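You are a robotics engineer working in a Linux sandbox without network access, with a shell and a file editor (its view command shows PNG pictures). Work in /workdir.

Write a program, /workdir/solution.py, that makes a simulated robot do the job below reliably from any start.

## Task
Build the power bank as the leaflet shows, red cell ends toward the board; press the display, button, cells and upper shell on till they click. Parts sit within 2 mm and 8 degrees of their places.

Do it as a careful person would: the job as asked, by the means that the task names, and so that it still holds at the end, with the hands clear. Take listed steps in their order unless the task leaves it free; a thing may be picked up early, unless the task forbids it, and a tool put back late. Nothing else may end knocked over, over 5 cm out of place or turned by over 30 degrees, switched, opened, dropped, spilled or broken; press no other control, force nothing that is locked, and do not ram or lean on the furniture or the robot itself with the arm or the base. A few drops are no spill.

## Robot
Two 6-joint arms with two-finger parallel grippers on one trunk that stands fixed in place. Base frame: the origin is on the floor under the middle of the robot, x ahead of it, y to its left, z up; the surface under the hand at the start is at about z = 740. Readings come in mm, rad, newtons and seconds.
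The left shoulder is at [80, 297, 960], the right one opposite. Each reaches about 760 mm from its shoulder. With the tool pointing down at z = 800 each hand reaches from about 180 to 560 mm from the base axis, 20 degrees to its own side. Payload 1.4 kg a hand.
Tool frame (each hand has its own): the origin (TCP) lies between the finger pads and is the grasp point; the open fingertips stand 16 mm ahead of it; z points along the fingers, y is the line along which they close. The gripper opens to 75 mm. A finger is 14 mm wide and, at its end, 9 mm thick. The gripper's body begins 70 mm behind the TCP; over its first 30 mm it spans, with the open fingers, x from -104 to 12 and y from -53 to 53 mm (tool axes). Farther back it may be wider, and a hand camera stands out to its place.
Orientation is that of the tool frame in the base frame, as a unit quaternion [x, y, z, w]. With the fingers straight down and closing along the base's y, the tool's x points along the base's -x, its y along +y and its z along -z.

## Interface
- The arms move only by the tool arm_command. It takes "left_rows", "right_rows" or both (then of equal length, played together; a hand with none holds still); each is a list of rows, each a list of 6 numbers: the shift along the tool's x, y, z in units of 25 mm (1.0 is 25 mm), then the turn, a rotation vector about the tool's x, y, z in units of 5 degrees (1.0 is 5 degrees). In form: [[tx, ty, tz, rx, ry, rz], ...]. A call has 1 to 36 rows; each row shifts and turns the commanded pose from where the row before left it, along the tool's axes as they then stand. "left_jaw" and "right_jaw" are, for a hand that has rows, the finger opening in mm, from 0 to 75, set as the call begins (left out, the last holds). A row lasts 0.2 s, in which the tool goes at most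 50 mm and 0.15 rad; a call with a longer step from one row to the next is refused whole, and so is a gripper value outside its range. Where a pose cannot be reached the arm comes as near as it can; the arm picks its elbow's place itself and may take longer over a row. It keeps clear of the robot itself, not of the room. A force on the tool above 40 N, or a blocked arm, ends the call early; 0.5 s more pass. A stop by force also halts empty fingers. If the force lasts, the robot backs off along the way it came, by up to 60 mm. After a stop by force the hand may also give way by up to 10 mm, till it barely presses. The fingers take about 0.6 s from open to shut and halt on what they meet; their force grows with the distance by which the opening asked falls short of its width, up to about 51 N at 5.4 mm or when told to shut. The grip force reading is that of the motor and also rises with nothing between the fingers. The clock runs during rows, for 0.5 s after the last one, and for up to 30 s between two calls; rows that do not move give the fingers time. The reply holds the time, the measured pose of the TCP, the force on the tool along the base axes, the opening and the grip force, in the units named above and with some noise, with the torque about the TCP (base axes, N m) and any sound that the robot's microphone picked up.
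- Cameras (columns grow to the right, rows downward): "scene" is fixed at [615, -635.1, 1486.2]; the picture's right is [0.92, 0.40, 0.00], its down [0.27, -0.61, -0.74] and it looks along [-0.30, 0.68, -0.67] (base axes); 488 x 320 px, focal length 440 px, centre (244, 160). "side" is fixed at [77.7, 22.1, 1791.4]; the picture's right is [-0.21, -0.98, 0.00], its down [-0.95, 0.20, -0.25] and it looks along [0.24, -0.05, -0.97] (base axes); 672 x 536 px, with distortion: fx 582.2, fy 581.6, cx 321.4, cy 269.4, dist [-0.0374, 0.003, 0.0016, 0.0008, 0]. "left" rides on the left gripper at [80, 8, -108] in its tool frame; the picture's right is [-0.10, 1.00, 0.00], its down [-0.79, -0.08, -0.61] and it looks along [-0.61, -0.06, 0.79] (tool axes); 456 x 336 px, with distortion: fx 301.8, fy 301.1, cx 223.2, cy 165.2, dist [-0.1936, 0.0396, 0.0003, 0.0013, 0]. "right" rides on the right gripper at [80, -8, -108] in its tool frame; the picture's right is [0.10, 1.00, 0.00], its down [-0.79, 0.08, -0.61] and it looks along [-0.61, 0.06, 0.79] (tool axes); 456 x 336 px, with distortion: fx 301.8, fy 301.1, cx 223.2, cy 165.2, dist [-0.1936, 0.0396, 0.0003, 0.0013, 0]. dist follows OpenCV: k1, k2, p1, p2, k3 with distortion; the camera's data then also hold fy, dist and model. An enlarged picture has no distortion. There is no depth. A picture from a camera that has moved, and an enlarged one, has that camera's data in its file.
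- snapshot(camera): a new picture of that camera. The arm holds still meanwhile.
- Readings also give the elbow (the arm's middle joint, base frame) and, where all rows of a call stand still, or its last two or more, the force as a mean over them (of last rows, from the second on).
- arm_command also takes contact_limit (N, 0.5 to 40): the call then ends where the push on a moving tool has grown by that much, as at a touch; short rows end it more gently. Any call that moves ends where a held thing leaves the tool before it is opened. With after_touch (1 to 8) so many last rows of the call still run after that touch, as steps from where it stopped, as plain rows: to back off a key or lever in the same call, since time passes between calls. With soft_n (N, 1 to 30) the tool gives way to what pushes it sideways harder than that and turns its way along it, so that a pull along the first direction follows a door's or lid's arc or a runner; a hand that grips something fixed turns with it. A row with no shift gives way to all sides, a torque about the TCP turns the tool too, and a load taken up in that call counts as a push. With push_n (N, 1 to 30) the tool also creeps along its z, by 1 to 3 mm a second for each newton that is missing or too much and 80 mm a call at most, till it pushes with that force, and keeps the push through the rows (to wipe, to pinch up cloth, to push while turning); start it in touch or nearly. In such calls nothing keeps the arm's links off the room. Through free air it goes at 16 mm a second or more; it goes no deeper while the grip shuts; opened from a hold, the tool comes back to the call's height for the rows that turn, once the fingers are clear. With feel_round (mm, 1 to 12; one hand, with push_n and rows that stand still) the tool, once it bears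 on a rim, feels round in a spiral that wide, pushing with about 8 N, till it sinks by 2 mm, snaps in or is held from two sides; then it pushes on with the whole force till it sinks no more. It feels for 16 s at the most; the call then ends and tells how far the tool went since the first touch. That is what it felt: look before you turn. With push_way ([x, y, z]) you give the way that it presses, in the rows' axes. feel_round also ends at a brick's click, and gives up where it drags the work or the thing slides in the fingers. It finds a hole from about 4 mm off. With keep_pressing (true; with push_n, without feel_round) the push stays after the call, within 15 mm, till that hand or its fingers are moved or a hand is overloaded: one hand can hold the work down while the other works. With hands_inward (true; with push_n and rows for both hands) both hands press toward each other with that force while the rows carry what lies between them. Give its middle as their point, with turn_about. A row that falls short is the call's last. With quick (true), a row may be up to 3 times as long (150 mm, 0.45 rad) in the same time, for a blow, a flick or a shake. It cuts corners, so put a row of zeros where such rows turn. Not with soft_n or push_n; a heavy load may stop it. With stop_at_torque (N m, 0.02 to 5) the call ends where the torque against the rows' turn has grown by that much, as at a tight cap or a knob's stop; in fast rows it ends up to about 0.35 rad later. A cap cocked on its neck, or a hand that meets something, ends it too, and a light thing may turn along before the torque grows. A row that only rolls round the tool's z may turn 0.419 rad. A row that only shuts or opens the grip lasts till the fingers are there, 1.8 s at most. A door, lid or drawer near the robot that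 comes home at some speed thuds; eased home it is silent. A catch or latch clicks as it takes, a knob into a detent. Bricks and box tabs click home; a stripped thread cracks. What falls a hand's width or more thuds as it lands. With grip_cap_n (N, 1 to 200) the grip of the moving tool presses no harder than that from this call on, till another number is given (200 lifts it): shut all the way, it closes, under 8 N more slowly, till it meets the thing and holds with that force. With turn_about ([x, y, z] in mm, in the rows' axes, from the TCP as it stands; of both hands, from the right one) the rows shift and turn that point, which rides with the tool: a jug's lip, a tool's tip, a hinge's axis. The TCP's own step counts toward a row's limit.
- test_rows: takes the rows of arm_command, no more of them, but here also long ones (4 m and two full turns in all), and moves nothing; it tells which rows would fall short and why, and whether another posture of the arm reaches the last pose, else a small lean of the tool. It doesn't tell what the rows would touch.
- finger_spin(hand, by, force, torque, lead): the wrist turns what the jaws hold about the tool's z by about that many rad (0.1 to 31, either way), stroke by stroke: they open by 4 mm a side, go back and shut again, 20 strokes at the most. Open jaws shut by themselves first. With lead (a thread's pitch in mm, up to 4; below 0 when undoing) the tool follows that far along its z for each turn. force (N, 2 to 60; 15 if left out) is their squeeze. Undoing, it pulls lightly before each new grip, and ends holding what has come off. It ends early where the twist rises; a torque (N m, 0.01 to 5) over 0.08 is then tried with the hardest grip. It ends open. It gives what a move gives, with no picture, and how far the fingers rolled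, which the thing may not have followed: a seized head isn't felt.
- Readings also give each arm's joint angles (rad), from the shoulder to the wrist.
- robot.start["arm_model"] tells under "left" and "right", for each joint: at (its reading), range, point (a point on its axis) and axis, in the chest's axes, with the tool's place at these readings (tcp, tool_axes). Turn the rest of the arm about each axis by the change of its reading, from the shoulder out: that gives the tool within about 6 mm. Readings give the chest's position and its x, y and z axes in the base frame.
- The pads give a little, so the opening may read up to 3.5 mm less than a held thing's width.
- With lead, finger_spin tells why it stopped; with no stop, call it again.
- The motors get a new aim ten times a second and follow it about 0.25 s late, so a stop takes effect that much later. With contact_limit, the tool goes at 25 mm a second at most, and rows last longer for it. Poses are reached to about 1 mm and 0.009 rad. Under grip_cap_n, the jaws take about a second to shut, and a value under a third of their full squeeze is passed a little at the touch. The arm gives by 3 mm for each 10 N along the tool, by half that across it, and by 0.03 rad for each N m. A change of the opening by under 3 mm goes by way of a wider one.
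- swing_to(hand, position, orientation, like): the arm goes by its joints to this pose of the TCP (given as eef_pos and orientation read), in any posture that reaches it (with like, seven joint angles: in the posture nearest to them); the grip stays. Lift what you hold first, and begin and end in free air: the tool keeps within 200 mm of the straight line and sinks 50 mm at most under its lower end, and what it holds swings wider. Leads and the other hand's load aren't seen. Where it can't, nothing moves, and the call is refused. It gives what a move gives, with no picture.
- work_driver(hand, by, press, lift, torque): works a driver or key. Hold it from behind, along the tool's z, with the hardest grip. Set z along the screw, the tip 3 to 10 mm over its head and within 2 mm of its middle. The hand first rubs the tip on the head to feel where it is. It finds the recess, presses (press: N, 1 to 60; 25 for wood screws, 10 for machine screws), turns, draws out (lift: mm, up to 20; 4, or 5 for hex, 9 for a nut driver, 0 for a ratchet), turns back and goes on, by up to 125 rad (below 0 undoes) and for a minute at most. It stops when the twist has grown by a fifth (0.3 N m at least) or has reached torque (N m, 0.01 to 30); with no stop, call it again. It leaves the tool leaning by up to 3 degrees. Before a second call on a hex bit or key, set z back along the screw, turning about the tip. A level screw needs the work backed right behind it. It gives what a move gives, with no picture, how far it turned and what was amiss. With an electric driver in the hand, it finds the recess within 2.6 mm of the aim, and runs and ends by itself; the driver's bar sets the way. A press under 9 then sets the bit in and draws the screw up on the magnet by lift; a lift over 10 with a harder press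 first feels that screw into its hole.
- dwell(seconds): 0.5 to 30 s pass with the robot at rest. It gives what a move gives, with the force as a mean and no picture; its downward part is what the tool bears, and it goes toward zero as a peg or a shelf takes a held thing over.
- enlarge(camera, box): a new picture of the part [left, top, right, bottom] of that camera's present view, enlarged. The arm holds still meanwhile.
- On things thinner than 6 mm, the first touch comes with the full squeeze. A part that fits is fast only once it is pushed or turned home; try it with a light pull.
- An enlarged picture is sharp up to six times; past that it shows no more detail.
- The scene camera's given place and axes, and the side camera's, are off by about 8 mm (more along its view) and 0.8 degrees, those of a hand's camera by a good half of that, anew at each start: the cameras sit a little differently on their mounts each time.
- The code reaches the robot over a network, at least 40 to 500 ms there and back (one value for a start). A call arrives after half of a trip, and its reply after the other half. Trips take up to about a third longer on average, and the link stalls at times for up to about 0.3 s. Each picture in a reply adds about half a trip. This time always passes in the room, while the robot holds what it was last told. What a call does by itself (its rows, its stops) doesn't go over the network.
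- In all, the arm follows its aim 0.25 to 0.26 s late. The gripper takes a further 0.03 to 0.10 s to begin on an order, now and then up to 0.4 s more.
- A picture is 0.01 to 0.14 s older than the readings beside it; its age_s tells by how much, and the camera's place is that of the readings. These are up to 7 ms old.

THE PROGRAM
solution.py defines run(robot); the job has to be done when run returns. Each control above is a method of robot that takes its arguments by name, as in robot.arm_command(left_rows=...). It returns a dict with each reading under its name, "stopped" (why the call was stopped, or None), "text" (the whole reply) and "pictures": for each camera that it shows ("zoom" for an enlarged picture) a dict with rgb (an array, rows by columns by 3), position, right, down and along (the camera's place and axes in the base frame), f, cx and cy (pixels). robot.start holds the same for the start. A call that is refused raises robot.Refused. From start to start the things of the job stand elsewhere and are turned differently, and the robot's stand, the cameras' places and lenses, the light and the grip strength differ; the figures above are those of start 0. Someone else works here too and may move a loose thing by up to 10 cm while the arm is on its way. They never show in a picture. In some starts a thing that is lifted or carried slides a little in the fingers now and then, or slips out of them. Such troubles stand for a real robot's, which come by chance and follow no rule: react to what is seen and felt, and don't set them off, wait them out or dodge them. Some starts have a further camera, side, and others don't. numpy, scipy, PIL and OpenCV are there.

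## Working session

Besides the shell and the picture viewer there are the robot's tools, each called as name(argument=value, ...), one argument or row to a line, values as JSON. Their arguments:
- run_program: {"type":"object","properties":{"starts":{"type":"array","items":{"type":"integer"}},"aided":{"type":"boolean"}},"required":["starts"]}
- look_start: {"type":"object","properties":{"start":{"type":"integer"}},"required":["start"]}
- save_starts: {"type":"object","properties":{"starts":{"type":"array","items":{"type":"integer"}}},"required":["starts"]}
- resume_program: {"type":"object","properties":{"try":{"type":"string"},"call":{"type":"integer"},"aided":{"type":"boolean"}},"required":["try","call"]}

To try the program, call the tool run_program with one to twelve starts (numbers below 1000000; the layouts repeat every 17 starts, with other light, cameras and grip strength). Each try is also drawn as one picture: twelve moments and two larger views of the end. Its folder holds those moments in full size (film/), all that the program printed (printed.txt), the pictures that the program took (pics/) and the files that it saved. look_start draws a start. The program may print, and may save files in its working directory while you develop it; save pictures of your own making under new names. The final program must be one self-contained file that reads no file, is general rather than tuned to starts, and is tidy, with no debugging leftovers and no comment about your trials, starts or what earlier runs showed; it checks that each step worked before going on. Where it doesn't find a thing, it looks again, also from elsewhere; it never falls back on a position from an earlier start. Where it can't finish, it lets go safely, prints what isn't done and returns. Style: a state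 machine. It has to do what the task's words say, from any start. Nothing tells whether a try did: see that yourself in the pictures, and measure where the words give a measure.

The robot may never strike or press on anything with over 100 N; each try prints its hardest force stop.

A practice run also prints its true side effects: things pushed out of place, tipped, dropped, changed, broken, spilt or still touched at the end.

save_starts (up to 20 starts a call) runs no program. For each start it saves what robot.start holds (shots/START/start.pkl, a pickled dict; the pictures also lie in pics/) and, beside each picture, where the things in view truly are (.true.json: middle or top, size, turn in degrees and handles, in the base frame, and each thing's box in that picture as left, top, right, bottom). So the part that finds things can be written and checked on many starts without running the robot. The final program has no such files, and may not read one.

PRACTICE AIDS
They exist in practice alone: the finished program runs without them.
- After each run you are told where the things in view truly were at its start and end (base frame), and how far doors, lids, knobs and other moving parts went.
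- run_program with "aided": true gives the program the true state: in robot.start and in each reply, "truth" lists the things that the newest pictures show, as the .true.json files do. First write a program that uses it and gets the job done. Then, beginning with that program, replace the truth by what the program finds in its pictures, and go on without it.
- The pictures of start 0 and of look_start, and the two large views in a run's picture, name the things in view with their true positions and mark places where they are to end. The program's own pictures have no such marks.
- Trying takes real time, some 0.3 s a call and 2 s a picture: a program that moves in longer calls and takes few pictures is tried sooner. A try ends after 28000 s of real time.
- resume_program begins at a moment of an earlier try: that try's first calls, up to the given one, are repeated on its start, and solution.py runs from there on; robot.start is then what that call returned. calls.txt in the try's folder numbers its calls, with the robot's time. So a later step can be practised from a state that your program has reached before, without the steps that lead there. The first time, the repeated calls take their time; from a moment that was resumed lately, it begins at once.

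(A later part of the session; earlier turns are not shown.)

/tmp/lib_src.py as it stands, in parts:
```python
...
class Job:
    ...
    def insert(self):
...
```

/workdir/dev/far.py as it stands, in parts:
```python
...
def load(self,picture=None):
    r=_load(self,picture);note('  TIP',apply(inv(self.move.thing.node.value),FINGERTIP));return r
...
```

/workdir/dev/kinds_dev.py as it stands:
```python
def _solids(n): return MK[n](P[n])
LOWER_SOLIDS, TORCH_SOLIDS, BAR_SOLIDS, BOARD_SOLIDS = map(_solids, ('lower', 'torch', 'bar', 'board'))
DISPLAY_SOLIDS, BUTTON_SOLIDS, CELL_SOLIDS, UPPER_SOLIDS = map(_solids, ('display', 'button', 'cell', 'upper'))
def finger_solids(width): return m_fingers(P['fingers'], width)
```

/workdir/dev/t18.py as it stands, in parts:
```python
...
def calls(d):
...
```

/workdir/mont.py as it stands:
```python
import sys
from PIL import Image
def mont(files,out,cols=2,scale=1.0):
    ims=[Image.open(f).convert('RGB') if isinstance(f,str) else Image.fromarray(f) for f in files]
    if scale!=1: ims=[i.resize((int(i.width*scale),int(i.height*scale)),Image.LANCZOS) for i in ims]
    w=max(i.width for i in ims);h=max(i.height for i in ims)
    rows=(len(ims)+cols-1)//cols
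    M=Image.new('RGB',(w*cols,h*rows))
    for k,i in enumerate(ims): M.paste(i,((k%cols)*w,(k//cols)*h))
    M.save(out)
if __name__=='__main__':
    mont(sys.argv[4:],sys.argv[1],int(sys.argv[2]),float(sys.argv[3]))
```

```bash
cd /workdir; sed -n 420,560p src/90_job.py; cat src/80_plan.py
```

```text
        if error == math.inf:
            self.finder.lose(arm, thing)
        return self.choose

    def press(self):
        """Presses on the part with the fingertips."""
        thing, arm, kind = self.move.thing, self.move.arm, self.move.thing.kind
        top = np.array([*apply(self.move.grasp.G, FINGERTIP)[:2], kind.shape.high[2]])
        T = self.tips_at(top) @ shift(x=-5 * (self.move.grasp.G[2, 2] > -0.99))
        proud = max(apply(thing.pose(), top)[2] - apply(self.seat(), top)[2], 0)
        arm.jaws(6 if kind in (CELL, UPPER) else 1)
        if self.align(lambda: shift(z=proud + HOVER) @ T, lambda: True, [FINGERTIP], 1.0):
            arm.lower_to(T[2, 3] + 1)
            arm.press(kind.click or 7, T[2, 3] - 4)
        note("fingertips", twist(inv(T) @ arm.pose()), arm.clicked)
        self.rise()
        return self.inspect

    def push(self):
        """Pushes on the end at which a cell is propped up, along its length, so that it drops."""
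        arm, outward = self.move.arm, np.sign(self.move.thing.pose()[2, 0]) * X
        T = self.tips_at((CELL.shape.high[0] + PUSH_RUN) * outward + (CELL.shape.high[2] + HOVER) * Z)
        T = shift(z=FINGER_WIDTH / 2 * abs(T[2, 0])) @ T
        way = self.seat()[:3, :3] @ -outward
        arm.jaws(1)
        if self.align(lambda: shift(z=HOVER) @ T, lambda: True, [FINGERTIP], 1.5):
            arm.lower_to(T[2, 3])
            arm.move_by(PUSH_RUN * way)
            note("pushed", twist(inv(T) @ arm.pose()), arm.push)
            arm.move_by(-12 * way)
        self.rise()
        arm.move_by(40 * way, 8)
        return self.inspect

    def recover(self):
        arm, dropped = self.busy, self.slipped()
        if dropped:
            self.move.thing.hand_to(None)
        if arm is not None:
            if not dropped:
                self.shun(8)
            arm.back_off()
        if dropped:
            arm.jaws(opening(arm.pose(), 18, OPEN))
            self.finder.lose(arm, self.move.thing)
        elif self.holding():
            self.move.direct = False
        return self.finish if self.trouble else self.choose

    def finish(self):
        if self.holding():
            if self.count("finish") < 3:
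                return self.set_aside
            self.move.arm.lower_to(self.move.arm.pose()[2, 3] - self.move.thing.points()[:, 2].min() + BENCH_TOP)
            self.let_go(6)
        self.park()


def run(robot):
    Job(robot).run()
# ---------------------------------------------------------------------------
# Planning: which hand takes a part how, and whether it must be set down on the way
# ---------------------------------------------------------------------------

# With the fingertips on the bench, the heels touch it at one lean and the camera at another; each lies so far from them.
HEEL_LEAN, HEEL_REACH, CAMERA_LEAN, CAMERA_REACH = 22 * DEG, 54.0, 50 * DEG, 150.0
CARRY_HEIGHT = BENCH_TOP + 45
HOME = np.array([300.0, 0.0])
PUSH_RUN = 22.0     # how far the fingertips go when they push a cell along
AWKWARD, FAIR, HOPELESS = 8.0, 15.0, 100.0


def workable(poses, width, floor):
    """Hand poses with their fingertips kept off the floor and their lean limited to suit, and what that costs."""
    lean = np.arctan2(-poses[:, 2, 0], -poses[:, 2, 2])
    slant = np.abs(poses[:, 2, 1])
    height = poses[:, 2, :3] @ FINGERTIP + poses[:, 2, 3] - slant * (width / 2 + FINGER_THICKNESS + 3) - floor - 0.8
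    corner = FINGER_WIDTH / 2 * np.abs(np.sin(lean.clip(-HEEL_LEAN - 0.07, CAMERA_LEAN + 0.04)))
    room = np.clip(height, corner, 14)
    excess = lean - np.clip(lean, -HEEL_LEAN - room / HEEL_REACH, CAMERA_LEAN + room / CAMERA_REACH)
    upright = np.tile(np.eye(4), (len(poses), 1, 1))
    upright[:, :3, :3] = Rotation.from_rotvec(np.outer(excess, Y)).as_matrix()
    poses = poses @ shift(*FINGERTIP) @ upright @ shift(*-FINGERTIP)
    rise = np.clip(corner - height, 0, None)
    poses[:, 2, 3] += rise
    fine = (np.abs(excess) < 13 * DEG) & (slant < 0.4) & (rise < corner + 2.5 * np.cos(lean))
    return poses, np.where(fine, rise / 6 + 3 * np.abs(excess), np.inf)


def sight_cost(arm, poses, points):
    """The cost of hand poses from which the robot's beam hides these points, or what is about them."""
    eyes = (poses @ arm.mount.value)[:, :3, 3]
    share = (BEAM.high[2] - points[..., 2]) / np.maximum(eyes[:, 2] - points[..., 2], 1)
    return np.clip(BEAM.high[0] + 6 - points[..., 0] - share.clip(0, 1) * (eyes - points)[:, 0], 0, None)


def rough_grasps(thing, arm):
    """Grasps for where the hand can only just get to a part: far out, or close by the robot's beam. They are not square
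    to the part, which turns as the fingers shut.

    The fingertips should go some way past its widest place, or it may be squeezed out ahead of them, most of all a cell
    that lies across low fingers. Where they cannot, a long, thin part can still be caught by its nearest corner.
    """
    T, points = thing.pose(), thing.points()
    bearing, tall = heading(thing.middle() - SHOULDER * (1, arm.sign, 1)), np.ptp(points[:, 2])
    depths, grasps = (6, 9, 13, 20) + (0,) * (thing.kind.spin is None), []
    for yaw, lean, depth in itertools.product(np.arange(-36, 37, 6), np.array([-26, 30, 42, 50, 55]) * DEG, depths):
        frame, sine = turn(Z, (bearing if lean > 0 else math.pi) + yaw * DEG), abs(math.sin(lean))
        x, y, z = apply(inv(frame), points).T
        across = (y.min() + y.max()) / 2
        widest = x[np.abs(y - across) > np.ptp(y) / 2 - 0.3].min()
        front = min(widest + depth, x.mean() + 12) if depth else x.min() + 9
        height = max(min(8 + 4 * (lean > CAMERA_LEAN + 0.05), 0.7 * tall), FINGER_WIDTH / 2 * sine + 1)
        corner = min((tall - 2 - height) / sine, FINGER_WIDTH / 2) * math.cos(lean)
        tips = hand_pose((front - corner, across, z.min() + height), math.pi * (lean < 0), lean)
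        G = inv(T) @ frame @ tips @ shift(*-FINGERTIP)
        skew = math.acos(min(np.abs(G[:3, 1]).max(), 1))
        risk = 500 / depth ** 2 if depth else 30 - min(np.ptp(y) / 4, x.mean() - x.min())
        risk += 15 * (thing.kind is CELL and np.ptp(y) > 50 and lean > 45 * DEG)
        grasps.append(Grasp(G, np.ptp(y), False, 5 * skew + risk + max(np.ptp(y) - 60, 0) / 2, True))
    return grasps


@dataclass
class Move:
    thing: Thing
    arm: Arm
    grasp: Grasp
    origin: np.ndarray      # the part's pose where it is taken, turned in the way that goes with the grasp
    direct: bool            # whether it goes into the shell without being set down
    cost: float
    hover: float = 0.0      # how far over the grasp the hand lines up
    width: float = 0.0      # the opening at which the fingers took hold


class Planner:
    def __init__(self, world, room):
        self.world, self.room = world, room
        self.failures = []          # arms, poses in which they did not get on, and how much that tells against like poses
        self.topples = Counter()    # for each manner of grasp, how often a part fell over when set down in it

    def clearance(self, *without):
        return Clearance(self.room, [thing for thing in self.world.things if thing.known and thing not in without
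                                     and thing.carrier not in (*without, *self.world.arms)])

    def hand_costs(self, clearance, arm, poses, width):
        """The cost of hand poses, which is the higher the more they are like those that have failed."""
        costs = 1 + clearance.cost(arm, poses, width)
        for T, price in ((T, price) for by, T, price in self.failures if by is arm):
            near = np.linalg.norm(poses[:, :2, 3] - T[:2, 3], axis=1) < 20
            costs += price * near * np.exp(7 * ((poses[:, :3, :3] * T[:3, :3]).sum((1, 2)) - 3))
        return costs

    def grasp_costs(self, clearance, kind, grasps, rests):
        """For each pose of a part at rest, each arm and each grasp: the cost of that hand pose."""
        floors = np.array([apply(T, kind.shape.points)[:, 2].min() for T in rests])
        costs = np.full((len(rests), 2, len(grasps)), np.inf)
        for number, grasp in enumerate(grasps):
            poses, cost = workable(rests @ grasp.G, grasp.width, floors)
            some = np.flatnonzero(np.isfinite(cost))
            hovering = shift(z=14) @ poses[some]
            for side, arm in enumerate(self.world.arms if len(some) else ()):
                costs[some, side, number] = (cost[some] + grasp.cost * (not grasp.fits) + 2 * self.topples[grasp.manner()]
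                                             + sight_cost(arm, hovering, (poses[some] @ shift(*FINGERTIP))[:, :3, 3])
                                             + self.hand_costs(clearance, arm, poses[some], grasp.width))
        return costs

    def seat_costs(self, clearance, grasps, seats):
        """As grasp_costs, for putting a part into its seat."""
        costs = np.full((len(seats), 2, len(grasps)), np.inf)
        for number, grasp in enumerate(grasps):
            for side, arm in enumerate(self.world.arms if grasp.fits else ()):
                costs[:, side, number] = grasp.cost + self.hand_costs(clearance, arm, seats @ grasp.G, grasp.width)
        return costs

    def resting_places(self, clearance, kind, faces):
        """Poses in which a part could be set down on bare bench, at places spread about the middle."""
        taken = np.float32(~self.room.bench | (clearance.wide > BENCH_TOP))
        crowded = np.float32(cv2.dilate(clearance.tops, disc(36)) > 0)
        half = math.ceil(kind.shape.reach / GRID) + 1
        places = []
        for face, yaw in itertools.product(faces, np.arange(0, 360, 15 if kind.shape.reach > 50 else 30)):
            T = kind.resting(face, (0, 0, 0), yaw * DEG)
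            foot = np.zeros((2 * half + 1,) * 2, np.float32)
            cv2.fillConvexPoly(foot, np.int32(np.rint(outline_of(apply(T, kind.shape.points))[:, ::-1] / GRID)) + half, 1)
            free = (cv2.filter2D(taken, -1, foot) < 0.5) & (MAP_CELLS[..., 0] > 220)
            fits, crowding = MAP_CELLS[free], cv2.filter2D(crowded, -1, foot / foot.sum())[free]
            for wish in itertools.product((290, 370, 440), (-200, -70, 70, 200)) if len(fits) else ():
                places.append(shift(*fits[(np.linalg.norm(fits - wish, axis=1) + 200 * crowding).argmin()], BENCH_TOP) @ T)
        return np.unique(np.reshape(places, (-1, 4, 4)), axis=0)

    def can_seat(self, arm, hand, width):
        """Whether an arm can take this pose over the shell."""
        loads = self.world.riders(arm)
        return self.clearance(self.world.shell, *loads).cost(arm, hand[None], width)[0] < HOPELESS / 2

    def shell_costs(self, poses, steps):
        """For poses of the lower shell: the cost of the hardest of these steps."""
        clearance = Clearance(self.room, [])
        return np.max([self.seat_costs(clearance, kind.grasps, poses @ seat).min((1, 2)) for kind, seat in steps], 0)

    def plan(self, things, steps):
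        """The first move on the cheapest way to bring one of these parts into its seat; it may be to move another away.

        For the lower shell: to a place at which all the steps can be done.
        """
        kind, grasps = things[0].kind, things[0].kind.grasps
        move = self.cheapest(things, steps, grasps)
        for thing in things if move.cost > FAIR and kind.shape.reach < 50 else ():
            rough = [grasp for arm in self.world.arms for grasp in rough_grasps(thing, arm)]
            costs = self.grasp_costs(self.clearance(thing), kind, rough, thing.pose()[None]).min((0, 1))
            more = kind.grasps + [rough[k] for k in np.argsort(costs)[:8]]
            if (other := self.cheapest([thing], steps, more)).cost <= move.cost:
                move, grasps = other, more
        return move if move.cost < FAIR else self.make_room(move, steps, grasps)

    def make_room(self, move, steps, grasps):
        """The move that takes away a part which is in the way of this move, or else this move."""
        def pick_cost(*without):
            return self.grasp_costs(self.clearance(thing, *without), thing.kind, grasps, origins).min()

        thing = move.thing
        origins = thing.pose() @ np.array(thing.kind.turns)
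        near = [other for other in self.world.riders(None)
                if other is not thing and distance(other.pose(), thing.pose()) < 200 and not self.world.lying_on(other)]
        other = min(near, key=pick_cost, default=thing)
        if pick_cost(other) < pick_cost() - 8:
            return min(move, self.removal(other, steps), key=lambda move: move.cost)
        return move

    def removal(self, thing, steps):
        """The move that sets a part down elsewhere, till its turn comes."""
        return self.cheapest([thing], steps, thing.kind.grasps, False)

    def touch(self, cell, seat):
        """The move that brings a hand over a cell which lies in its seat, and best also past the cell's higher end."""
        past = seat @ shift(x=np.sign(cell.pose()[2, 0]) * (CELL.shape.high[0] + PUSH_RUN), z=CELL.entry)
        pressing, pushing = self.seat_costs(self.clearance(self.world.shell, cell), CELL.grasps, np.array([seat, past]))
        costs = pressing + np.minimum(pushing, HOPELESS)
        side, number = np.unravel_index(costs.argmin(), costs.shape)
        return Move(cell, self.world.arms[side], CELL.grasps[number], seat, True, costs.min())

    def ways(self, things, steps, grasps):
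        """For a part that is held, by each arm and in each grasp: the costs of seating it at once, and of going on by
        way of each of some resting places; and those places."""
        kind, shell = things[0].kind, self.world.shell
        upright = all(kind.face_down(thing.pose()) is kind.faces[0] for thing in things)
        clearance = self.clearance(*things[:1] if len(things) == 1 else ())
        places = self.resting_places(clearance, kind, kind.faces[:1] if upright else kind.faces)
        costs = self.grasp_costs(clearance, kind, grasps, places) + 1
        if kind is LOWER:
            finish, resting = np.full(costs.shape[1:], np.inf), 5 * self.shell_costs(places, steps)
        else:
            seat = shell.pose() @ next(seat for fitted, seat in steps if fitted is kind)
            finish = self.seat_costs(self.clearance(shell, *things), grasps, seat[None])[0]
            resting = np.full(len(places), np.inf)
        for _ in range(4):
            held = np.minimum(finish, (costs + resting[:, None, None]).min(0, initial=np.inf))
            resting = np.minimum(resting, (costs + held).min((1, 2)))
        return finish, costs + resting[:, None, None], places

    def cheapest(self, things, steps, grasps, due=True):
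        finish, onward, _ = self.ways(things, steps, grasps)
        finish = np.where(due, finish, np.inf)
        held, moves = np.minimum(finish, onward.min(0, initial=np.inf)), []
        for thing in things:
            origins = thing.pose() @ np.array(thing.kind.turns)
            total = held + self.grasp_costs(self.clearance(thing), thing.kind, grasps, origins)
            alike, side, number = np.unravel_index(total.argmin(), total.shape)
            moves.append(Move(thing, self.world.arms[side], grasps[number], origins[alike],
                              bool(finish[side, number] <= held[side, number] < np.inf), total.min()))
        return min(moves, key=lambda move: move.cost)

    def place_for(self, move, steps):
        """Where best to set down the part that is held; where it came from, if nothing else will do."""
        thing = move.thing
        present = Grasp(inv(thing.node.value), move.width, False, HOPELESS)
        _, onward, places = self.ways([thing], steps, thing.kind.grasps + [present])
        costs = onward[:, self.world.arms.index(move.arm), -1]
        return places[costs.argmin()] if np.isfinite(costs).any() else move.origin

    def view_of(self, point):
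        """An arm, and a pose from which its camera shows all about a point, clear of the fingers."""
        clearance, views = self.clearance(), []
        for arm in self.world.arms:
            target = apply(arm.mount.value, (0, -60, 340))
            turns = [hand_pose((0, 0, 0), yaw * DEG, lean * DEG) for yaw in range(-90, 91, 15) for lean in range(-30, 31, 10)]
            poses = np.array([shift(*point) @ T @ shift(*-target) for T in turns])
            steepness = poses[:, 2, :3] @ unit(target - arm.mount.value[:3, 3])
            costs = (self.hand_costs(clearance, arm, poses, OPEN) + sight_cost(arm, poses, point - 20 * X)
                     + 8 * steepness + poses[:, 0, 0] + 10 * bool(self.world.riders(arm)))
            views.append((costs.min(), arm.side, arm, poses[costs.argmin()]))
        return min(views)[2:]

    def routes(self, arm, goal):
        """Ways from where a hand is to a goal, the best first: up, across by the joints, and down; some of them bowed."""
        start, clearance = arm.pose(), self.clearance()
        load = np.vstack([finger_corners(arm.width), *(apply(thing.node.value, thing.kind.shape.corners)
                                                       for thing in self.world.riders(arm))])
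        first, last = joints_for(start, arm.sign), joints_for(goal, arm.sign)
        shares = np.linspace(0, 1, 2 + int(np.abs((last - first) * (18, 14, 12, 10, 9, 9)).max()))
        level = np.array([tool_at(first + share * (last - first), arm.sign) for share in shares])
        lowest = (level[:, 2, :3] @ np.vstack([load, CAMERA_POINTS, BODY_POINTS]).T).min(1)
        level[:, 2, 3] = np.maximum(start[2, 3] + shares * (goal[2, 3] - start[2, 3]), CARRY_HEIGHT - lowest)
        bow = np.sqrt(np.sin(math.pi * shares).clip(0))
        homeward = HOME - level[:, :2, 3]
        homeward /= np.maximum(np.linalg.norm(homeward, axis=1, keepdims=True), 100)
        routes = []
        for pull, lift in itertools.product((0, 50, 110), (0, 60)):
            path = level.copy()
            path[:, :3, 3] += bow[:, None] * np.c_[pull * homeward, np.full(len(path), lift)]
            cost = clearance.body_cost(path, load) + np.minimum(arm.reach_cost(path), 3)
            routes.append((cost.max() + cost.mean() + (pull + lift) / 100, len(routes), path))
        for _, _, path in sorted(routes):
            yield [T for A, B in zip([start, *path], [*path, goal]) for T in between(A, B)]
```

```bash
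cd /workdir; rm -f tmp/*; python3 - <<'E'
import sys; sys.path.insert(0,'.')
from mont import mont
import json
d='runs/055_start713/pics/'
ns=[714,722,723,724,728,733,740,742,744,747,751,758,765,776,783,790,797,805,816,823]
mont([d+f'{n}_zoom.png' for n in ns],'tmp/m.png',5,0.7)
for n in ns:
    j=json.load(open(d+f'{n}_zoom.json'))
    print(n,{k:(v if not isinstance(v,list) else [round(x,2) for x in v]) for k,v in j.items() if k in('position','along','right','f')})
E
cat dev/far.py; cat dev/build.py; ls runs/055_start714/
```

```text
714 {'position': [268.6, -122.3, 902.6], 'right': [-1.0, 0.02, -0.04], 'along': [0.04, 0.63, -0.78], 'f': 437.3}
722 {'position': [166.7, 421.5, 1059.6], 'right': [0.56, 0.83, -0.01], 'along': [0.49, -0.35, -0.8], 'f': 659.6}
723 {'position': [166.7, 421.5, 1059.6], 'right': [0.56, 0.83, -0.01], 'along': [0.49, -0.35, -0.8], 'f': 242.8}
724 {'position': [166.7, 421.5, 1059.6], 'right': [0.56, 0.83, -0.01], 'along': [0.49, -0.35, -0.8], 'f': 449.7}
728 {'position': [266.0, 442.6, 1091.8], 'right': [1.0, -0.07, -0.05], 'along': [-0.07, -0.31, -0.95], 'f': 474.1}
733 {'position': [188.2, 322.6, 874.0], 'right': [-0.72, 0.68, -0.13], 'along': [0.68, 0.65, -0.34], 'f': 354.0}
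740 {'position': [179.4, 318.0, 872.1], 'right': [-0.77, 0.63, -0.1], 'along': [0.61, 0.68, -0.4], 'f': 470.5}
742 {'position': [185.0, 315.9, 853.0], 'right': [-0.78, 0.61, -0.13], 'along': [0.58, 0.65, -0.49], 'f': 433.1}
744 {'position': [185.1, 316.0, 846.1], 'right': [-0.8, 0.6, -0.03], 'along': [0.54, 0.7, -0.48], 'f': 402.1}
747 {'position': [181.8, 316.4, 854.8], 'right': [-0.8, 0.6, -0.06], 'along': [0.55, 0.69, -0.47], 'f': 452.8}
751 {'position': [182.6, 317.6, 877.1], 'right': [-0.78, 0.63, -0.07], 'along': [0.6, 0.7, -0.38], 'f': 428.9}
758 {'position': [181.9, 317.3, 873.3], 'right': [-0.77, 0.63, -0.07], 'along': [0.6, 0.7, -0.38], 'f': 424.3}
765 {'position': [182.2, 318.5, 877.1], 'right': [-0.77, 0.63, -0.08], 'along': [0.6, 0.7, -0.39], 'f': 441.3}
776 {'position': [181.5, 316.8, 874.8], 'right': [-0.78, 0.63, -0.08], 'along': [0.6, 0.7, -0.39], 'f': 439.2}
783 {'position': [181.4, 318.0, 876.1], 'right': [-0.77, 0.63, -0.07], 'along': [0.6, 0.69, -0.4], 'f': 444.4}
790 {'position': [181.6, 317.2, 876.3], 'right': [-0.78, 0.62, -0.07], 'along': [0.6, 0.7, -0.4], 'f': 444.0}
797 {'position': [180.4, 317.0, 875.7], 'right': [-0.78, 0.63, -0.07], 'along': [0.59, 0.7, -0.4], 'f': 454.2}
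805 {'position': [181.8, 317.9, 874.6], 'right': [-0.78, 0.63, -0.07], 'along': [0.6, 0.7, -0.39], 'f': 430.5}
816 {'position': [180.8, 316.0, 875.4], 'right': [-0.78, 0.63, -0.07], 'along': [0.6, 0.7, -0.4], 'f': 441.7}
823 {'position': [181.9, 317.4, 873.8], 'right': [-0.78, 0.62, -0.06], 'along': [0.59, 0.7, -0.4], 'f': 436.6}
# ---- fetch only the far parts ----
_choose2=Job.choose
def choose2(self):
    if self.missing() or not self.room.drawn or self.holding() or self.unconfirmed() and self.tries[0,'study']<2: return _choose2(self)
    def R(t): return min(np.linalg.norm(t.middle()[:2]-(60,s*300)) for s in (1,-1))
    far=[t for t in self.world.riders(None) if R(t)>DEV.get('R',668) and t.kind not in (LOWER,UPPER) and self.tries[0,id(t)]<5]
    if not far: return self.finish
    thing=min(far,key=R);self.tries[0,id(thing)]+=1
    steps=STEPS[[k for k,_ in STEPS].index(thing.kind):]
    self.move=self.planner.plan([thing],steps);self.move.direct=False
    g=self.move.grasp
    note("MOVE", self.move.thing.kind.name, self.move.arm.side, "r" if g.rough else self.move.thing.kind.grasps.index(g), self.move.direct, self.move.cost)
    note('  plan',thing.middle(),'w %.0f c %.1f'%(g.width,g.cost),(joints_for(self.grip_pose(),self.move.arm.sign)*100).round().tolist())
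    if self.move.cost>HOPELESS: self.finder.forget(thing);return self.survey
    thing=self.move.thing
    alike = inv(thing.pose()) @ self.move.origin
    self.world.belief.assign(thing.node, lambda: thing.node.value @ alike)
    return self.approach
Job.choose=choose2
_aside=Job.set_aside
def aside(self):
    if self.move.thing.kind is LOWER: return _aside(self)
    keep=globals()['STEPS'];globals()['STEPS']=keep[[k for k,_ in keep].index(self.move.thing.kind):]
    try: return _aside(self)
    finally: globals()['STEPS']=keep
Job.set_aside=aside
_load=Job.see_load
def load(self,picture=None):
    r=_load(self,picture);note('  TIP',apply(inv(self.move.thing.node.value),FINGERTIP));return r
Job.see_load=load
"""build.py [extra files]: src + dev models + extras -> solution.py"""
import glob,sys,json,os
def source(extras=()):
    out=''
    for f in sorted(glob.glob('/workdir/src/*.py')):
        if f.endswith('23_kinds.py') and not os.path.exists('/workdir/src/22_models.py'):
            out+=open('/workdir/dev/params.py').read()+'\nfor _k,_v in %r.items(): P[_k].update({a:b for a,b in _v.items() if a in P[_k]})\n'%json.load(open('/workdir/dev/P.json'))+open('/workdir/dev/kinds_dev.py').read()
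        out+=open(f).read()
    if extras is None: return ''.join(l for l in out.splitlines(True) if not l.strip().startswith('note('))
    for f in extras: out+='\n'+open(f).read()
    return out
if __name__=='__main__':
    s=source(sys.argv[1:] or None).rstrip('\n')+'\n';compile(s,'solution.py','exec');open('/workdir/solution.py','w').write(s)
calls.txt
film
film.png
pics
printed.txt
solution.py
```

View /workdir/tmp/m.png

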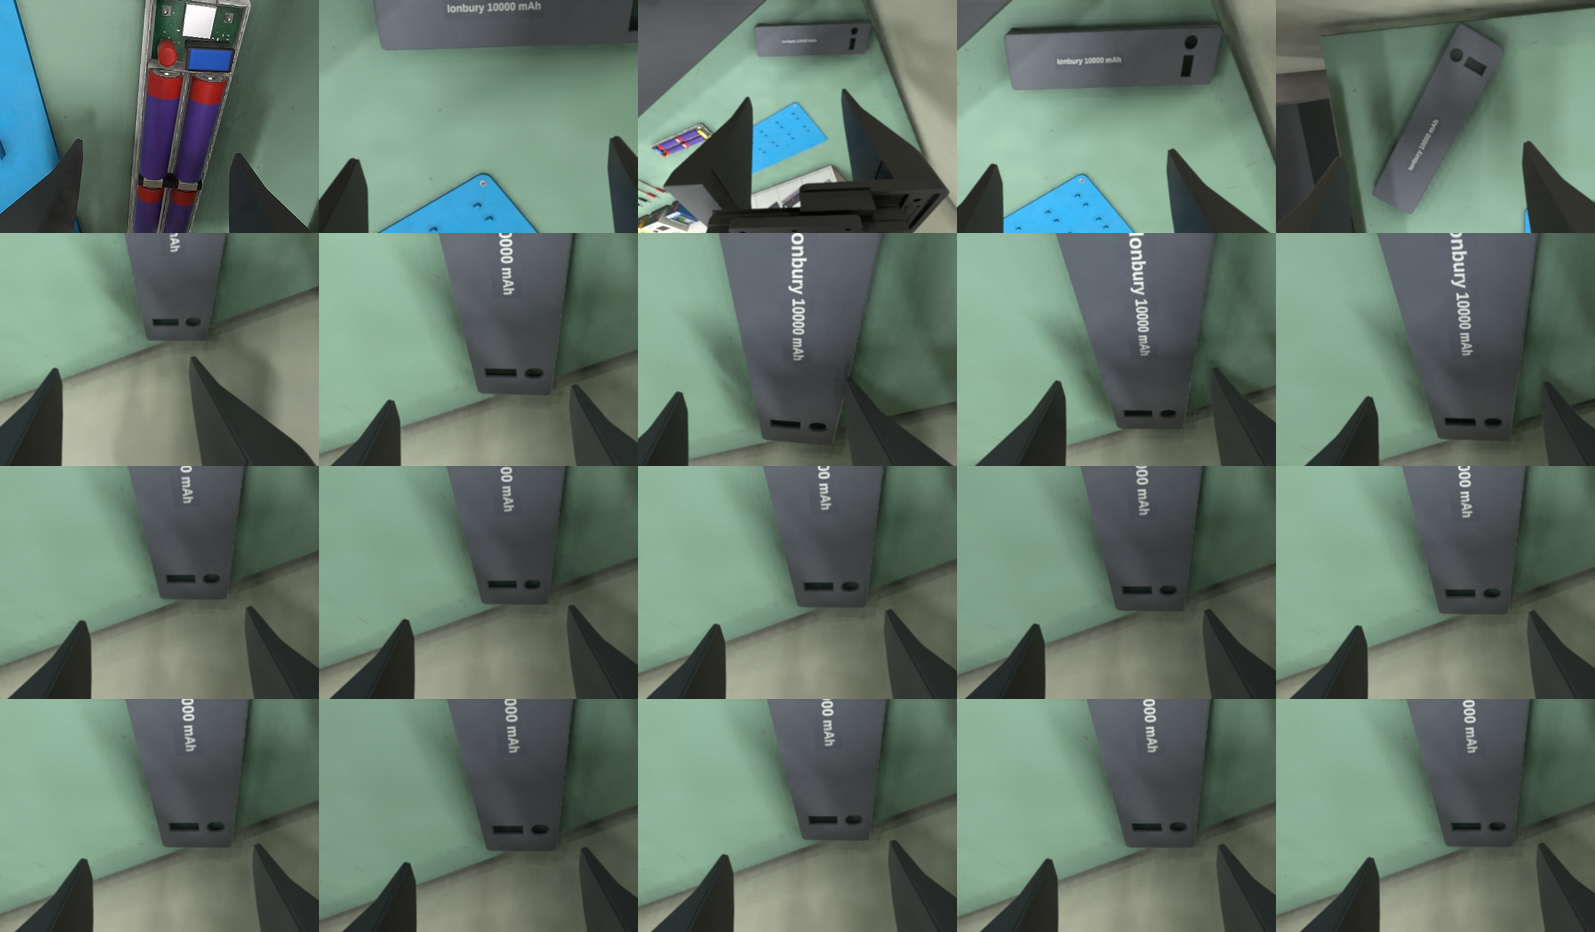

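```bash
cd /workdir; sed -n 1,135p src/60_world.py; cat dev/hooks.py; grep -n "UPPER" src/23_kinds.py; ls -t snaps | head -30 | tr '\n' ' '; tail -75 runs/055_start714/calls.txt | tr '\n' ';'; python3 - <<'E'
import re
L=[l.split() for l in open('/workdir/runs/055_start714/calls.txt')]
for i in range(2,len(L)-3):
    if [l[-1] for l in L[i:i+3]]==['arm_command','arm_command','swing_to'] and abs(float(L[i+1][1])-float(L[i][1])-1.55)<0.15: print('\nbackoff?',L[i-3:i+3])
E
```

```text
# ---------------------------------------------------------------------------
# The things on the bench
# ---------------------------------------------------------------------------

BENCH_TOP, MAT_THICKNESS = 740.0, 3.0
FINGER_SHAPES = [Shape([(UNKNOWN, points) for _, points in finger_solids(0) if points[:, 1].mean() * sign > 0])
                 for sign in (1, -1)]
GRIPPER_BODY = Shape([box(UNKNOWN, (-104, 15), both(60), (-100, -58))])
BEAM = Shape([box(UNKNOWN, (-150, 167), both(435), (790, 860))])    # the arms stand on it


def robot_shapes(arm):
    """What a hand's camera may see of the robot."""
    hand = arm.pose()
    return [(BEAM, SAME), (GRIPPER_BODY, hand)] + [(shape, hand @ shift(y=sign * arm.width / 2))
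                                                   for shape, sign in zip(FINGER_SHAPES, (1, -1))]


@dataclass
class Ground:
    """What a thing rests on: how far that rises over the bench, and the doubt in its height and its slope."""
    rise: float = 0.0
    mm: float = 0.3
    slope: float = 0.004


class Thing:
    """A part. Its node is its pose on the bench, or in the frame of the arm or the shell that carries it."""

    def __init__(self, kind, belief):
        self.kind, self.belief = kind, belief
        self.node = belief.add(SAME, np.zeros(6))
        self.carrier = None
        self.known = self.confirmed = False

    def pose(self):
        return self.node.value if self.carrier is None else self.carrier.pose() @ self.node.value

    def middle(self):
        return apply(self.pose(), self.kind.shape.middle)

    def points(self):
        return apply(self.pose(), self.kind.shape.points)

    def hand_to(self, carrier):
        self.belief.assign(self.node, self.pose if carrier is None else lambda: inv(carrier.pose()) @ self.pose())
        self.carrier = carrier

    def grip(self, arm, grasp):
        """Takes in that the fingers have shut on it, and so drawn it square between them."""
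        if grasp.rough:
            return self.swing_into(arm)
        self.hand_to(arm)
        across = np.abs(grasp.G[:3, 1])
        self.belief.loosen(self.node, np.r_[0.4 + 3 * across, 0.15 - 0.13 * across])

        def off_centre():
            D = self.node.value @ grasp.G
            return np.array([apply(D, FINGERTIP)[1], D[1, 0], D[1, 2]])

        self.belief.observe(off_centre, np.diag(np.array([0.15, 0.008, 0.015]) ** -2))

    def swing_into(self, arm):
        """Takes in that the fingers have turned it on the bench till it was as narrow as their opening."""
        tips, closing = apply(arm.pose(), FINGERTIP), arm.pose()[:3, 1]

        def across(angle):
            return (apply(about(tips, Z, angle), self.points()) - tips) @ closing

        angle = min(np.arange(-90, 91) * DEG, key=lambda angle: abs(np.ptp(across(angle)) - arm.width) + 4 * abs(angle))
        moved = pose(-closing * (across(angle).min() + across(angle).max()) / 2) @ about(tips, Z, angle)
        self.belief.assign(self.node, lambda: moved @ self.node.value)
        self.hand_to(arm)
        self.loosen(4, 0.15, 1)

    def slack(self, mm, angle, off_plane=0.1):
        """The covariance of its sliding and turning so far between the pads or on the bench, and a share of it off them."""
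        normal = self.node.value[1 if isinstance(self.carrier, Arm) else 2, :3]
        along = np.outer(normal, normal)
        plane, visible = np.eye(3) - along, np.diag([float(axis != self.kind.spin) for axis in range(3)])
        motion = block_diag(mm * (plane + off_plane * along), angle * visible @ (along + off_plane * plane))
        motion[:3] += np.cross(self.kind.shape.middle, motion[3:].T).T
        return motion @ motion.T

    def loosen(self, *amounts):
        self.belief.loosen(self.node, self.slack(*amounts))

    def put(self, T, carrier=None, sigma=(20, 20, 20, 0.25, 0.25, 0.25)):
        """Forgets where it was and takes it to be about here."""
        self.carrier, self.known, self.node.value = carrier, True, T
        self.belief.loosen(self.node, sigma, keep=0)

    def rest(self, ground):
        """Takes in that it rests on some ground, but not in what is plainly seen to be otherwise."""
        face, points = self.kind.face_down(self.pose()), self.kind.shape.points
        foot = self.kind.shape.middle + face * ((points - self.kind.shape.middle) @ face).max()
        level = np.array([axis for axis in np.eye(3) if abs(axis @ face) < 0.5])
        sigma = np.array([ground.slope, ground.slope, ground.mm])
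        if self.kind.spin is not None and not face[self.kind.spin]:
            sigma[:2][level[:, self.kind.spin] == 0] = 0.004

        def error():
            return np.r_[level @ self.pose()[2, :3], apply(self.pose(), foot)[2] - BENCH_TOP - ground.rise]

        odd = error() ** 2 > 9 * (self.belief.spread(error).diagonal() + sigma ** 2)
        self.belief.observe(error, np.diag(1 / (sigma ** 2 + odd * error() ** 2)))


class World:
    def __init__(self, robot):
        self.belief = Belief()
        self.arms = [Arm(robot, self.belief, side) for side in ("left", "right")]
        self.things = [Thing(kind, self.belief) for kind in KINDS for _ in range(kind.number)]
        self.shell = self.things[0]
        self.seated = []    # the things that sit in their seats

    def riders(self, carrier):
        return [thing for thing in self.things if thing.known and thing.carrier is carrier]

    def loose(self, kind):
        return [thing for thing in self.things if thing.kind is kind and thing not in self.seated]

    def lying_on(self, base):
        """The loose things that lie on a thing, or in it."""
        outline = outline_of(base.points())
        depths = {thing: cv2.pointPolygonTest(outline, thing.middle()[:2].tolist(), True) for thing in self.riders(None)}
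        return [thing for thing, depth in depths.items()
                if thing is not base and depth > -4 and thing.middle()[2] > base.middle()[2] + 1 - min(depth, 10) / 2]

    def lies_in(self, cell, seat):
        """Whether a loose cell lies the right way round in a seat, though perhaps propped up at one end."""
        off = inv(self.shell.pose() @ seat) @ cell.pose()
        return off[0, 0] > 0.9 and abs(off[1, 0]) < 0.18 and (np.abs(off[:3, 3]) < (14, 6, 12)).all()

    def whole_shape(self, thing):
# ---- development hooks ----
import pickle, time, os, traceback
NAMES={'white lower shell':LOWER,'black contact bar':BAR,'yellow torch module':TORCH,'green charger board':BOARD,'blue charge display':DISPLAY,'red button cap':BUTTON,'purple cell':CELL,'grey upper shell':UPPER}
DEV=dict(calls=0,n=0,truth=[],log=[],replies=[],t0=time.time());NOTES=open('notes.txt','w')
def note(*a):
    def f(x):
        if isinstance(x,np.ndarray) and x.shape==(6,): return '[%.1f %.1f %.1f | %.1f %.1f %.1f]'%(*x[:3],*x[3:]/DEG)
        if isinstance(x,np.ndarray): return str(np.round(x,1).tolist())
        return '%.2f'%x if isinstance(x,float) else str(x)
    NOTES.write('%d %s\n'%(DEV['calls'],' '.join(map(f,a))));NOTES.flush()
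class Proxy:
    def __init__(s,robot): s.robot=robot;s.start=robot.start;s.Refused=robot.Refused;DEV['truth']=robot.start.get('truth',[])
    def __getattr__(s,name):
        def call(**k):
            if DEV['calls']>DEV.get('cap',2200): raise RuntimeError('call cap')
            try: r=getattr(s.robot,name)(**k)
            except s.Refused as e:
                DEV['calls']+=1;DEV['replies'].append(('refused',k,str(e)));note('REFUSED',name,str(e)[:200]);raise
            DEV['calls']+=1
            DEV['replies'].append((name,k,dict(r,pictures={c:{a:b for a,b in p.items() if a!='rgb'} for c,p in r.get('pictures',{}).items()})))
            if r.get('truth'):DEV['truth']=r['truth']
            extra=[l for l in r['text'].split('\n') if l and not l.startswith(('left_','right_','time_s','chest','left joints','right joints','truth','head pan','stops so far'))]
            if extra and name!='enlarge' and 'every row is in' not in r['text'] or any('heard' in l for l in extra):note('REPLY',r.get('stopped'),[l[:150] for l in extra])
            return r
        return call
def overlay(pic,items,others=(),text=''):
    im=np.clip(pic.rgb,0,255).astype('u1')
    for shape,T in items:
        o=find_outline(pic,shape,T,others)
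        if not len(o.points): continue
        off,cl=find_edges(pic,o,3)
        for p,a,c in zip(o.pixels,off,cl):
            cv2.circle(im,tuple(int(round(v*16)) for v in p),12,(0,255,0) if abs(a)<1.3 and c>.15 else (255,0,255),-1,cv2.LINE_AA,4)
    cv2.putText(im,text,(4,14),0,0.5,(255,255,0),1)
    return im
def save_overlay(picture,shape,T,others,name,text):
    DEV['n']+=1;cv2.imwrite('m%03d_%d_%s.jpg'%(DEV['calls'],DEV['n'],name[:3]),overlay(picture,[(shape,T)],others,'%d %s %s'%(DEV['calls'],name,text))[...,::-1])
def record(world,arm,thing,picture,fit,ok,what):
    DEV['log'].append(dict(call=DEV['calls'],what=what,kind=thing.kind.name,ok=ok,support=fit.support,side=arm.side,balance=arm.balance,f=picture.f,centre=picture.centre,eye=picture.eye,T=fit.T,width=arm.width,hand=arm.pose(),me=world.things.index(thing),
        seated=[world.things.index(t) for t in world.seated],
        things=[(t.kind.name,t.pose(),'arm' if isinstance(t.carrier,Arm) else 'shell' if t.carrier else None) if t.known else None for t in world.things]))
_fit=fit_shape
def fit_shape(picture,shape,T,prior,spread,others=(),*a,**k):
    f=_fit(picture,shape,T,prior,spread,others,*a,**k);DEV['fit']=(f,shape,others,prior);DEV['fits']=DEV.get('fits',[])[-3:]+[f];return f
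_take=World.take_in
def take_in(self,arm,thing,picture,fit):
    f,shape,others,prior=DEV['fit']
    save_overlay(picture,shape,fit.T,others,thing.kind.name,'%.2f %d'%(fit.support,fit.count));record(self,arm,thing,picture,fit,True,'take')
    note('  see',thing.kind.name,fit.support,fit.count,twist(inv(prior)@fit.T))
    _take(self,arm,thing,picture,fit)
World.take_in=take_in
_measure=World.measure
def measure(self,arm,thing,picture,*a,**k):
    ok=_measure(self,arm,thing,picture,*a,**k)
    if not ok:
        f,shape,others,prior=DEV['fit'];f=max(DEV['fits'][-2:],key=lambda f:f.support)
        save_overlay(picture,shape,f.T,others,thing.kind.name,'FAIL %.2f %d'%(f.support,f.count));record(self,arm,thing,picture,f,False,'measure')
        note('UNSEEN',thing.kind.name,f.support,f.count,twist(inv(prior)@f.T))
    return ok
World.measure=measure
_rec=recognise
def recognise(picture,kind,shape,point,others,tumbled=False):
    m=_rec(picture,kind,shape,point,others,tumbled)
    note('  rec',kind.name+'*'*tumbled,m.sure(),float(m.likeness),m.fit.support,m.fit.count,float(m.in_view),apply(m.fit.T,shape.middle),kind.face_down(m.fit.T))
    if not m.sure() and m.likeness>-1: save_overlay(picture,shape,m.fit.T,others,kind.name,'NO %.2f %.2f'%(m.likeness,m.fit.support))
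    return m
_choose=Job.choose
def choose(self):
    if not DEV.get('listed') and self.room.drawn and not self.missing():
        DEV['listed']=True
        for t in self.world.things: note('THING',t.kind.name,*((t.middle(),heading(t.pose()[:3,0])/DEG,t.kind.face_down(t.pose())) if t.known else ['MISSING']))
        if DEV.get('survey_only'): return None
    return _choose(self)
Job.choose=choose
def run(robot):
    job=Job(Proxy(robot));DEV['job']=job
    try: job.run()
    except Exception: note(traceback.format_exc());print('CRASH',traceback.format_exc()[-300:])
    finally:
        for a in job.world.arms: note(a.side,'offsets',(a.offsets.value*1000).round().tolist(),'sag',a.sag.value*1000,'stand',a.stand.value)
        note('real time',time.time()-DEV['t0']);pickle.dump(DEV['log'],open('log.pkl','wb'));pickle.dump((robot.start,DEV['replies']),open('replies.pkl','wb'))
104:UPPER = Kind("upper shell", UPPER_SOLIDS, GREY,
107:KINDS = (LOWER, UPPER, BOARD, TORCH, CELL, DISPLAY, BAR, BUTTON)
113:         (UPPER, shift(0, 0, 7.3)))
053_start565_125.pkl 053_start599_121.pkl 052_start463_113.pkl 053_start582_107.pkl 052_start497_106.pkl 053_start548_101.pkl 052_start480_105.pkl 052_start446_101.pkl 053_start514_100.pkl 053_start429_98.pkl 052_start548_120.pkl 050_start429_114.pkl 034_start183_161.pkl 032_start183_209.pkl 029_start149_172.pkl 027_start132_352.pkl 027_start132_229.pkl 024_start89_634.pkl 024_start91_124.pkl 023_start68_88.pkl 023_start75_127.pkl 023_start72_105.pkl 023_start83_233.pkl 019_start8_232.pkl 019_start16_289.pkl 019_start11_584.pkl 019_start4_end.pkl 019_start15_end.pkl 019_start7_end.pkl 019_start6_end.pkl 776 1710.9 s enlarge;777 1714.0 s arm_command;778 1715.9 s arm_command;779 1716.1 s enlarge;780 1717.5 s arm_command;781 1720.4 s arm_command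;782 1722.6 s arm_command;783 1722.8 s enlarge;784 1724.5 s arm_command;785 1730.8 s arm_command;786 1737.2 s arm_command;787 1743.6 s arm_command;788 1750.7 s arm_command;789 1752.6 s arm_command;790 1753.7 s arm_command;791 1754.8 s arm_command;792 1755.9 s arm_command;793 1758.7 s arm_command;794 1760.0 s arm_command;795 1760.2 s enlarge;796 1761.0 s test_rows;797 1767.8 s arm_command;798 1768.7 s swing_to;799 1768.9 s test_rows;800 1775.4 s arm_command;801 1776.3 s swing_to;802 1776.5 s enlarge;803 1778.6 s test_rows;804 1783.9 s arm_command;805 1784.8 s swing_to;806 1785.0 s enlarge;807 1791.7 s arm_command;808 1791.9 s enlarge;809 1798.4 s arm_command;810 1798.6 s enlarge;811 1805.1 s arm_command;812 1805.3 s enlarge;813 1812.7 s arm_command;814 1812.9 s enlarge;815 1814.2 s arm_command;816 1816.7 s arm_command;817 1818.6 s arm_command;818 1821.5 s arm_command;819 1821.7 s enlarge;820 1822.2 s test_rows;821 1828.5 s arm_command;822 1829.4 s swing_to;823 1829.6 s enlarge;824 1836.4 s arm_command;825 1836.5 s enlarge;826 1843.3 s arm_command;827 1843.5 s enlarge;828 1850.2 s arm_command;829 1850.4 s enlarge;830 1857.0 s arm_command;831 1857.3 s enlarge;832 1863.9 s arm_command;833 1864.1 s enlarge;834 1870.8 s arm_command;835 1871.0 s enlarge;836 1877.8 s arm_command;837 1878.0 s enlarge;838 1881.7 s arm_command;839 1883.6 s arm_command;840 1885.5 s arm_command;841 1887.4 s arm_command;842 1888.3 s arm_command;843 1889.4 s arm_command;844 1892.1 s arm_command;845 1894.5 s arm_command;846 1895.5 s arm_command;847 1895.7 s enlarge;848 1896.1 s test_rows;849 1901.5 s arm_command;850 1902.4 s swing_to;
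backoff? [['256', '462.8', 's', 'arm_command'], ['257', '464.5', 's', 'arm_command'], ['258', '466.3', 's', 'arm_command'], ['259', '467.2', 's', 'arm_command'], ['260', '468.9', 's', 'arm_command'], ['261', '470.6', 's', 'swing_to']]
```

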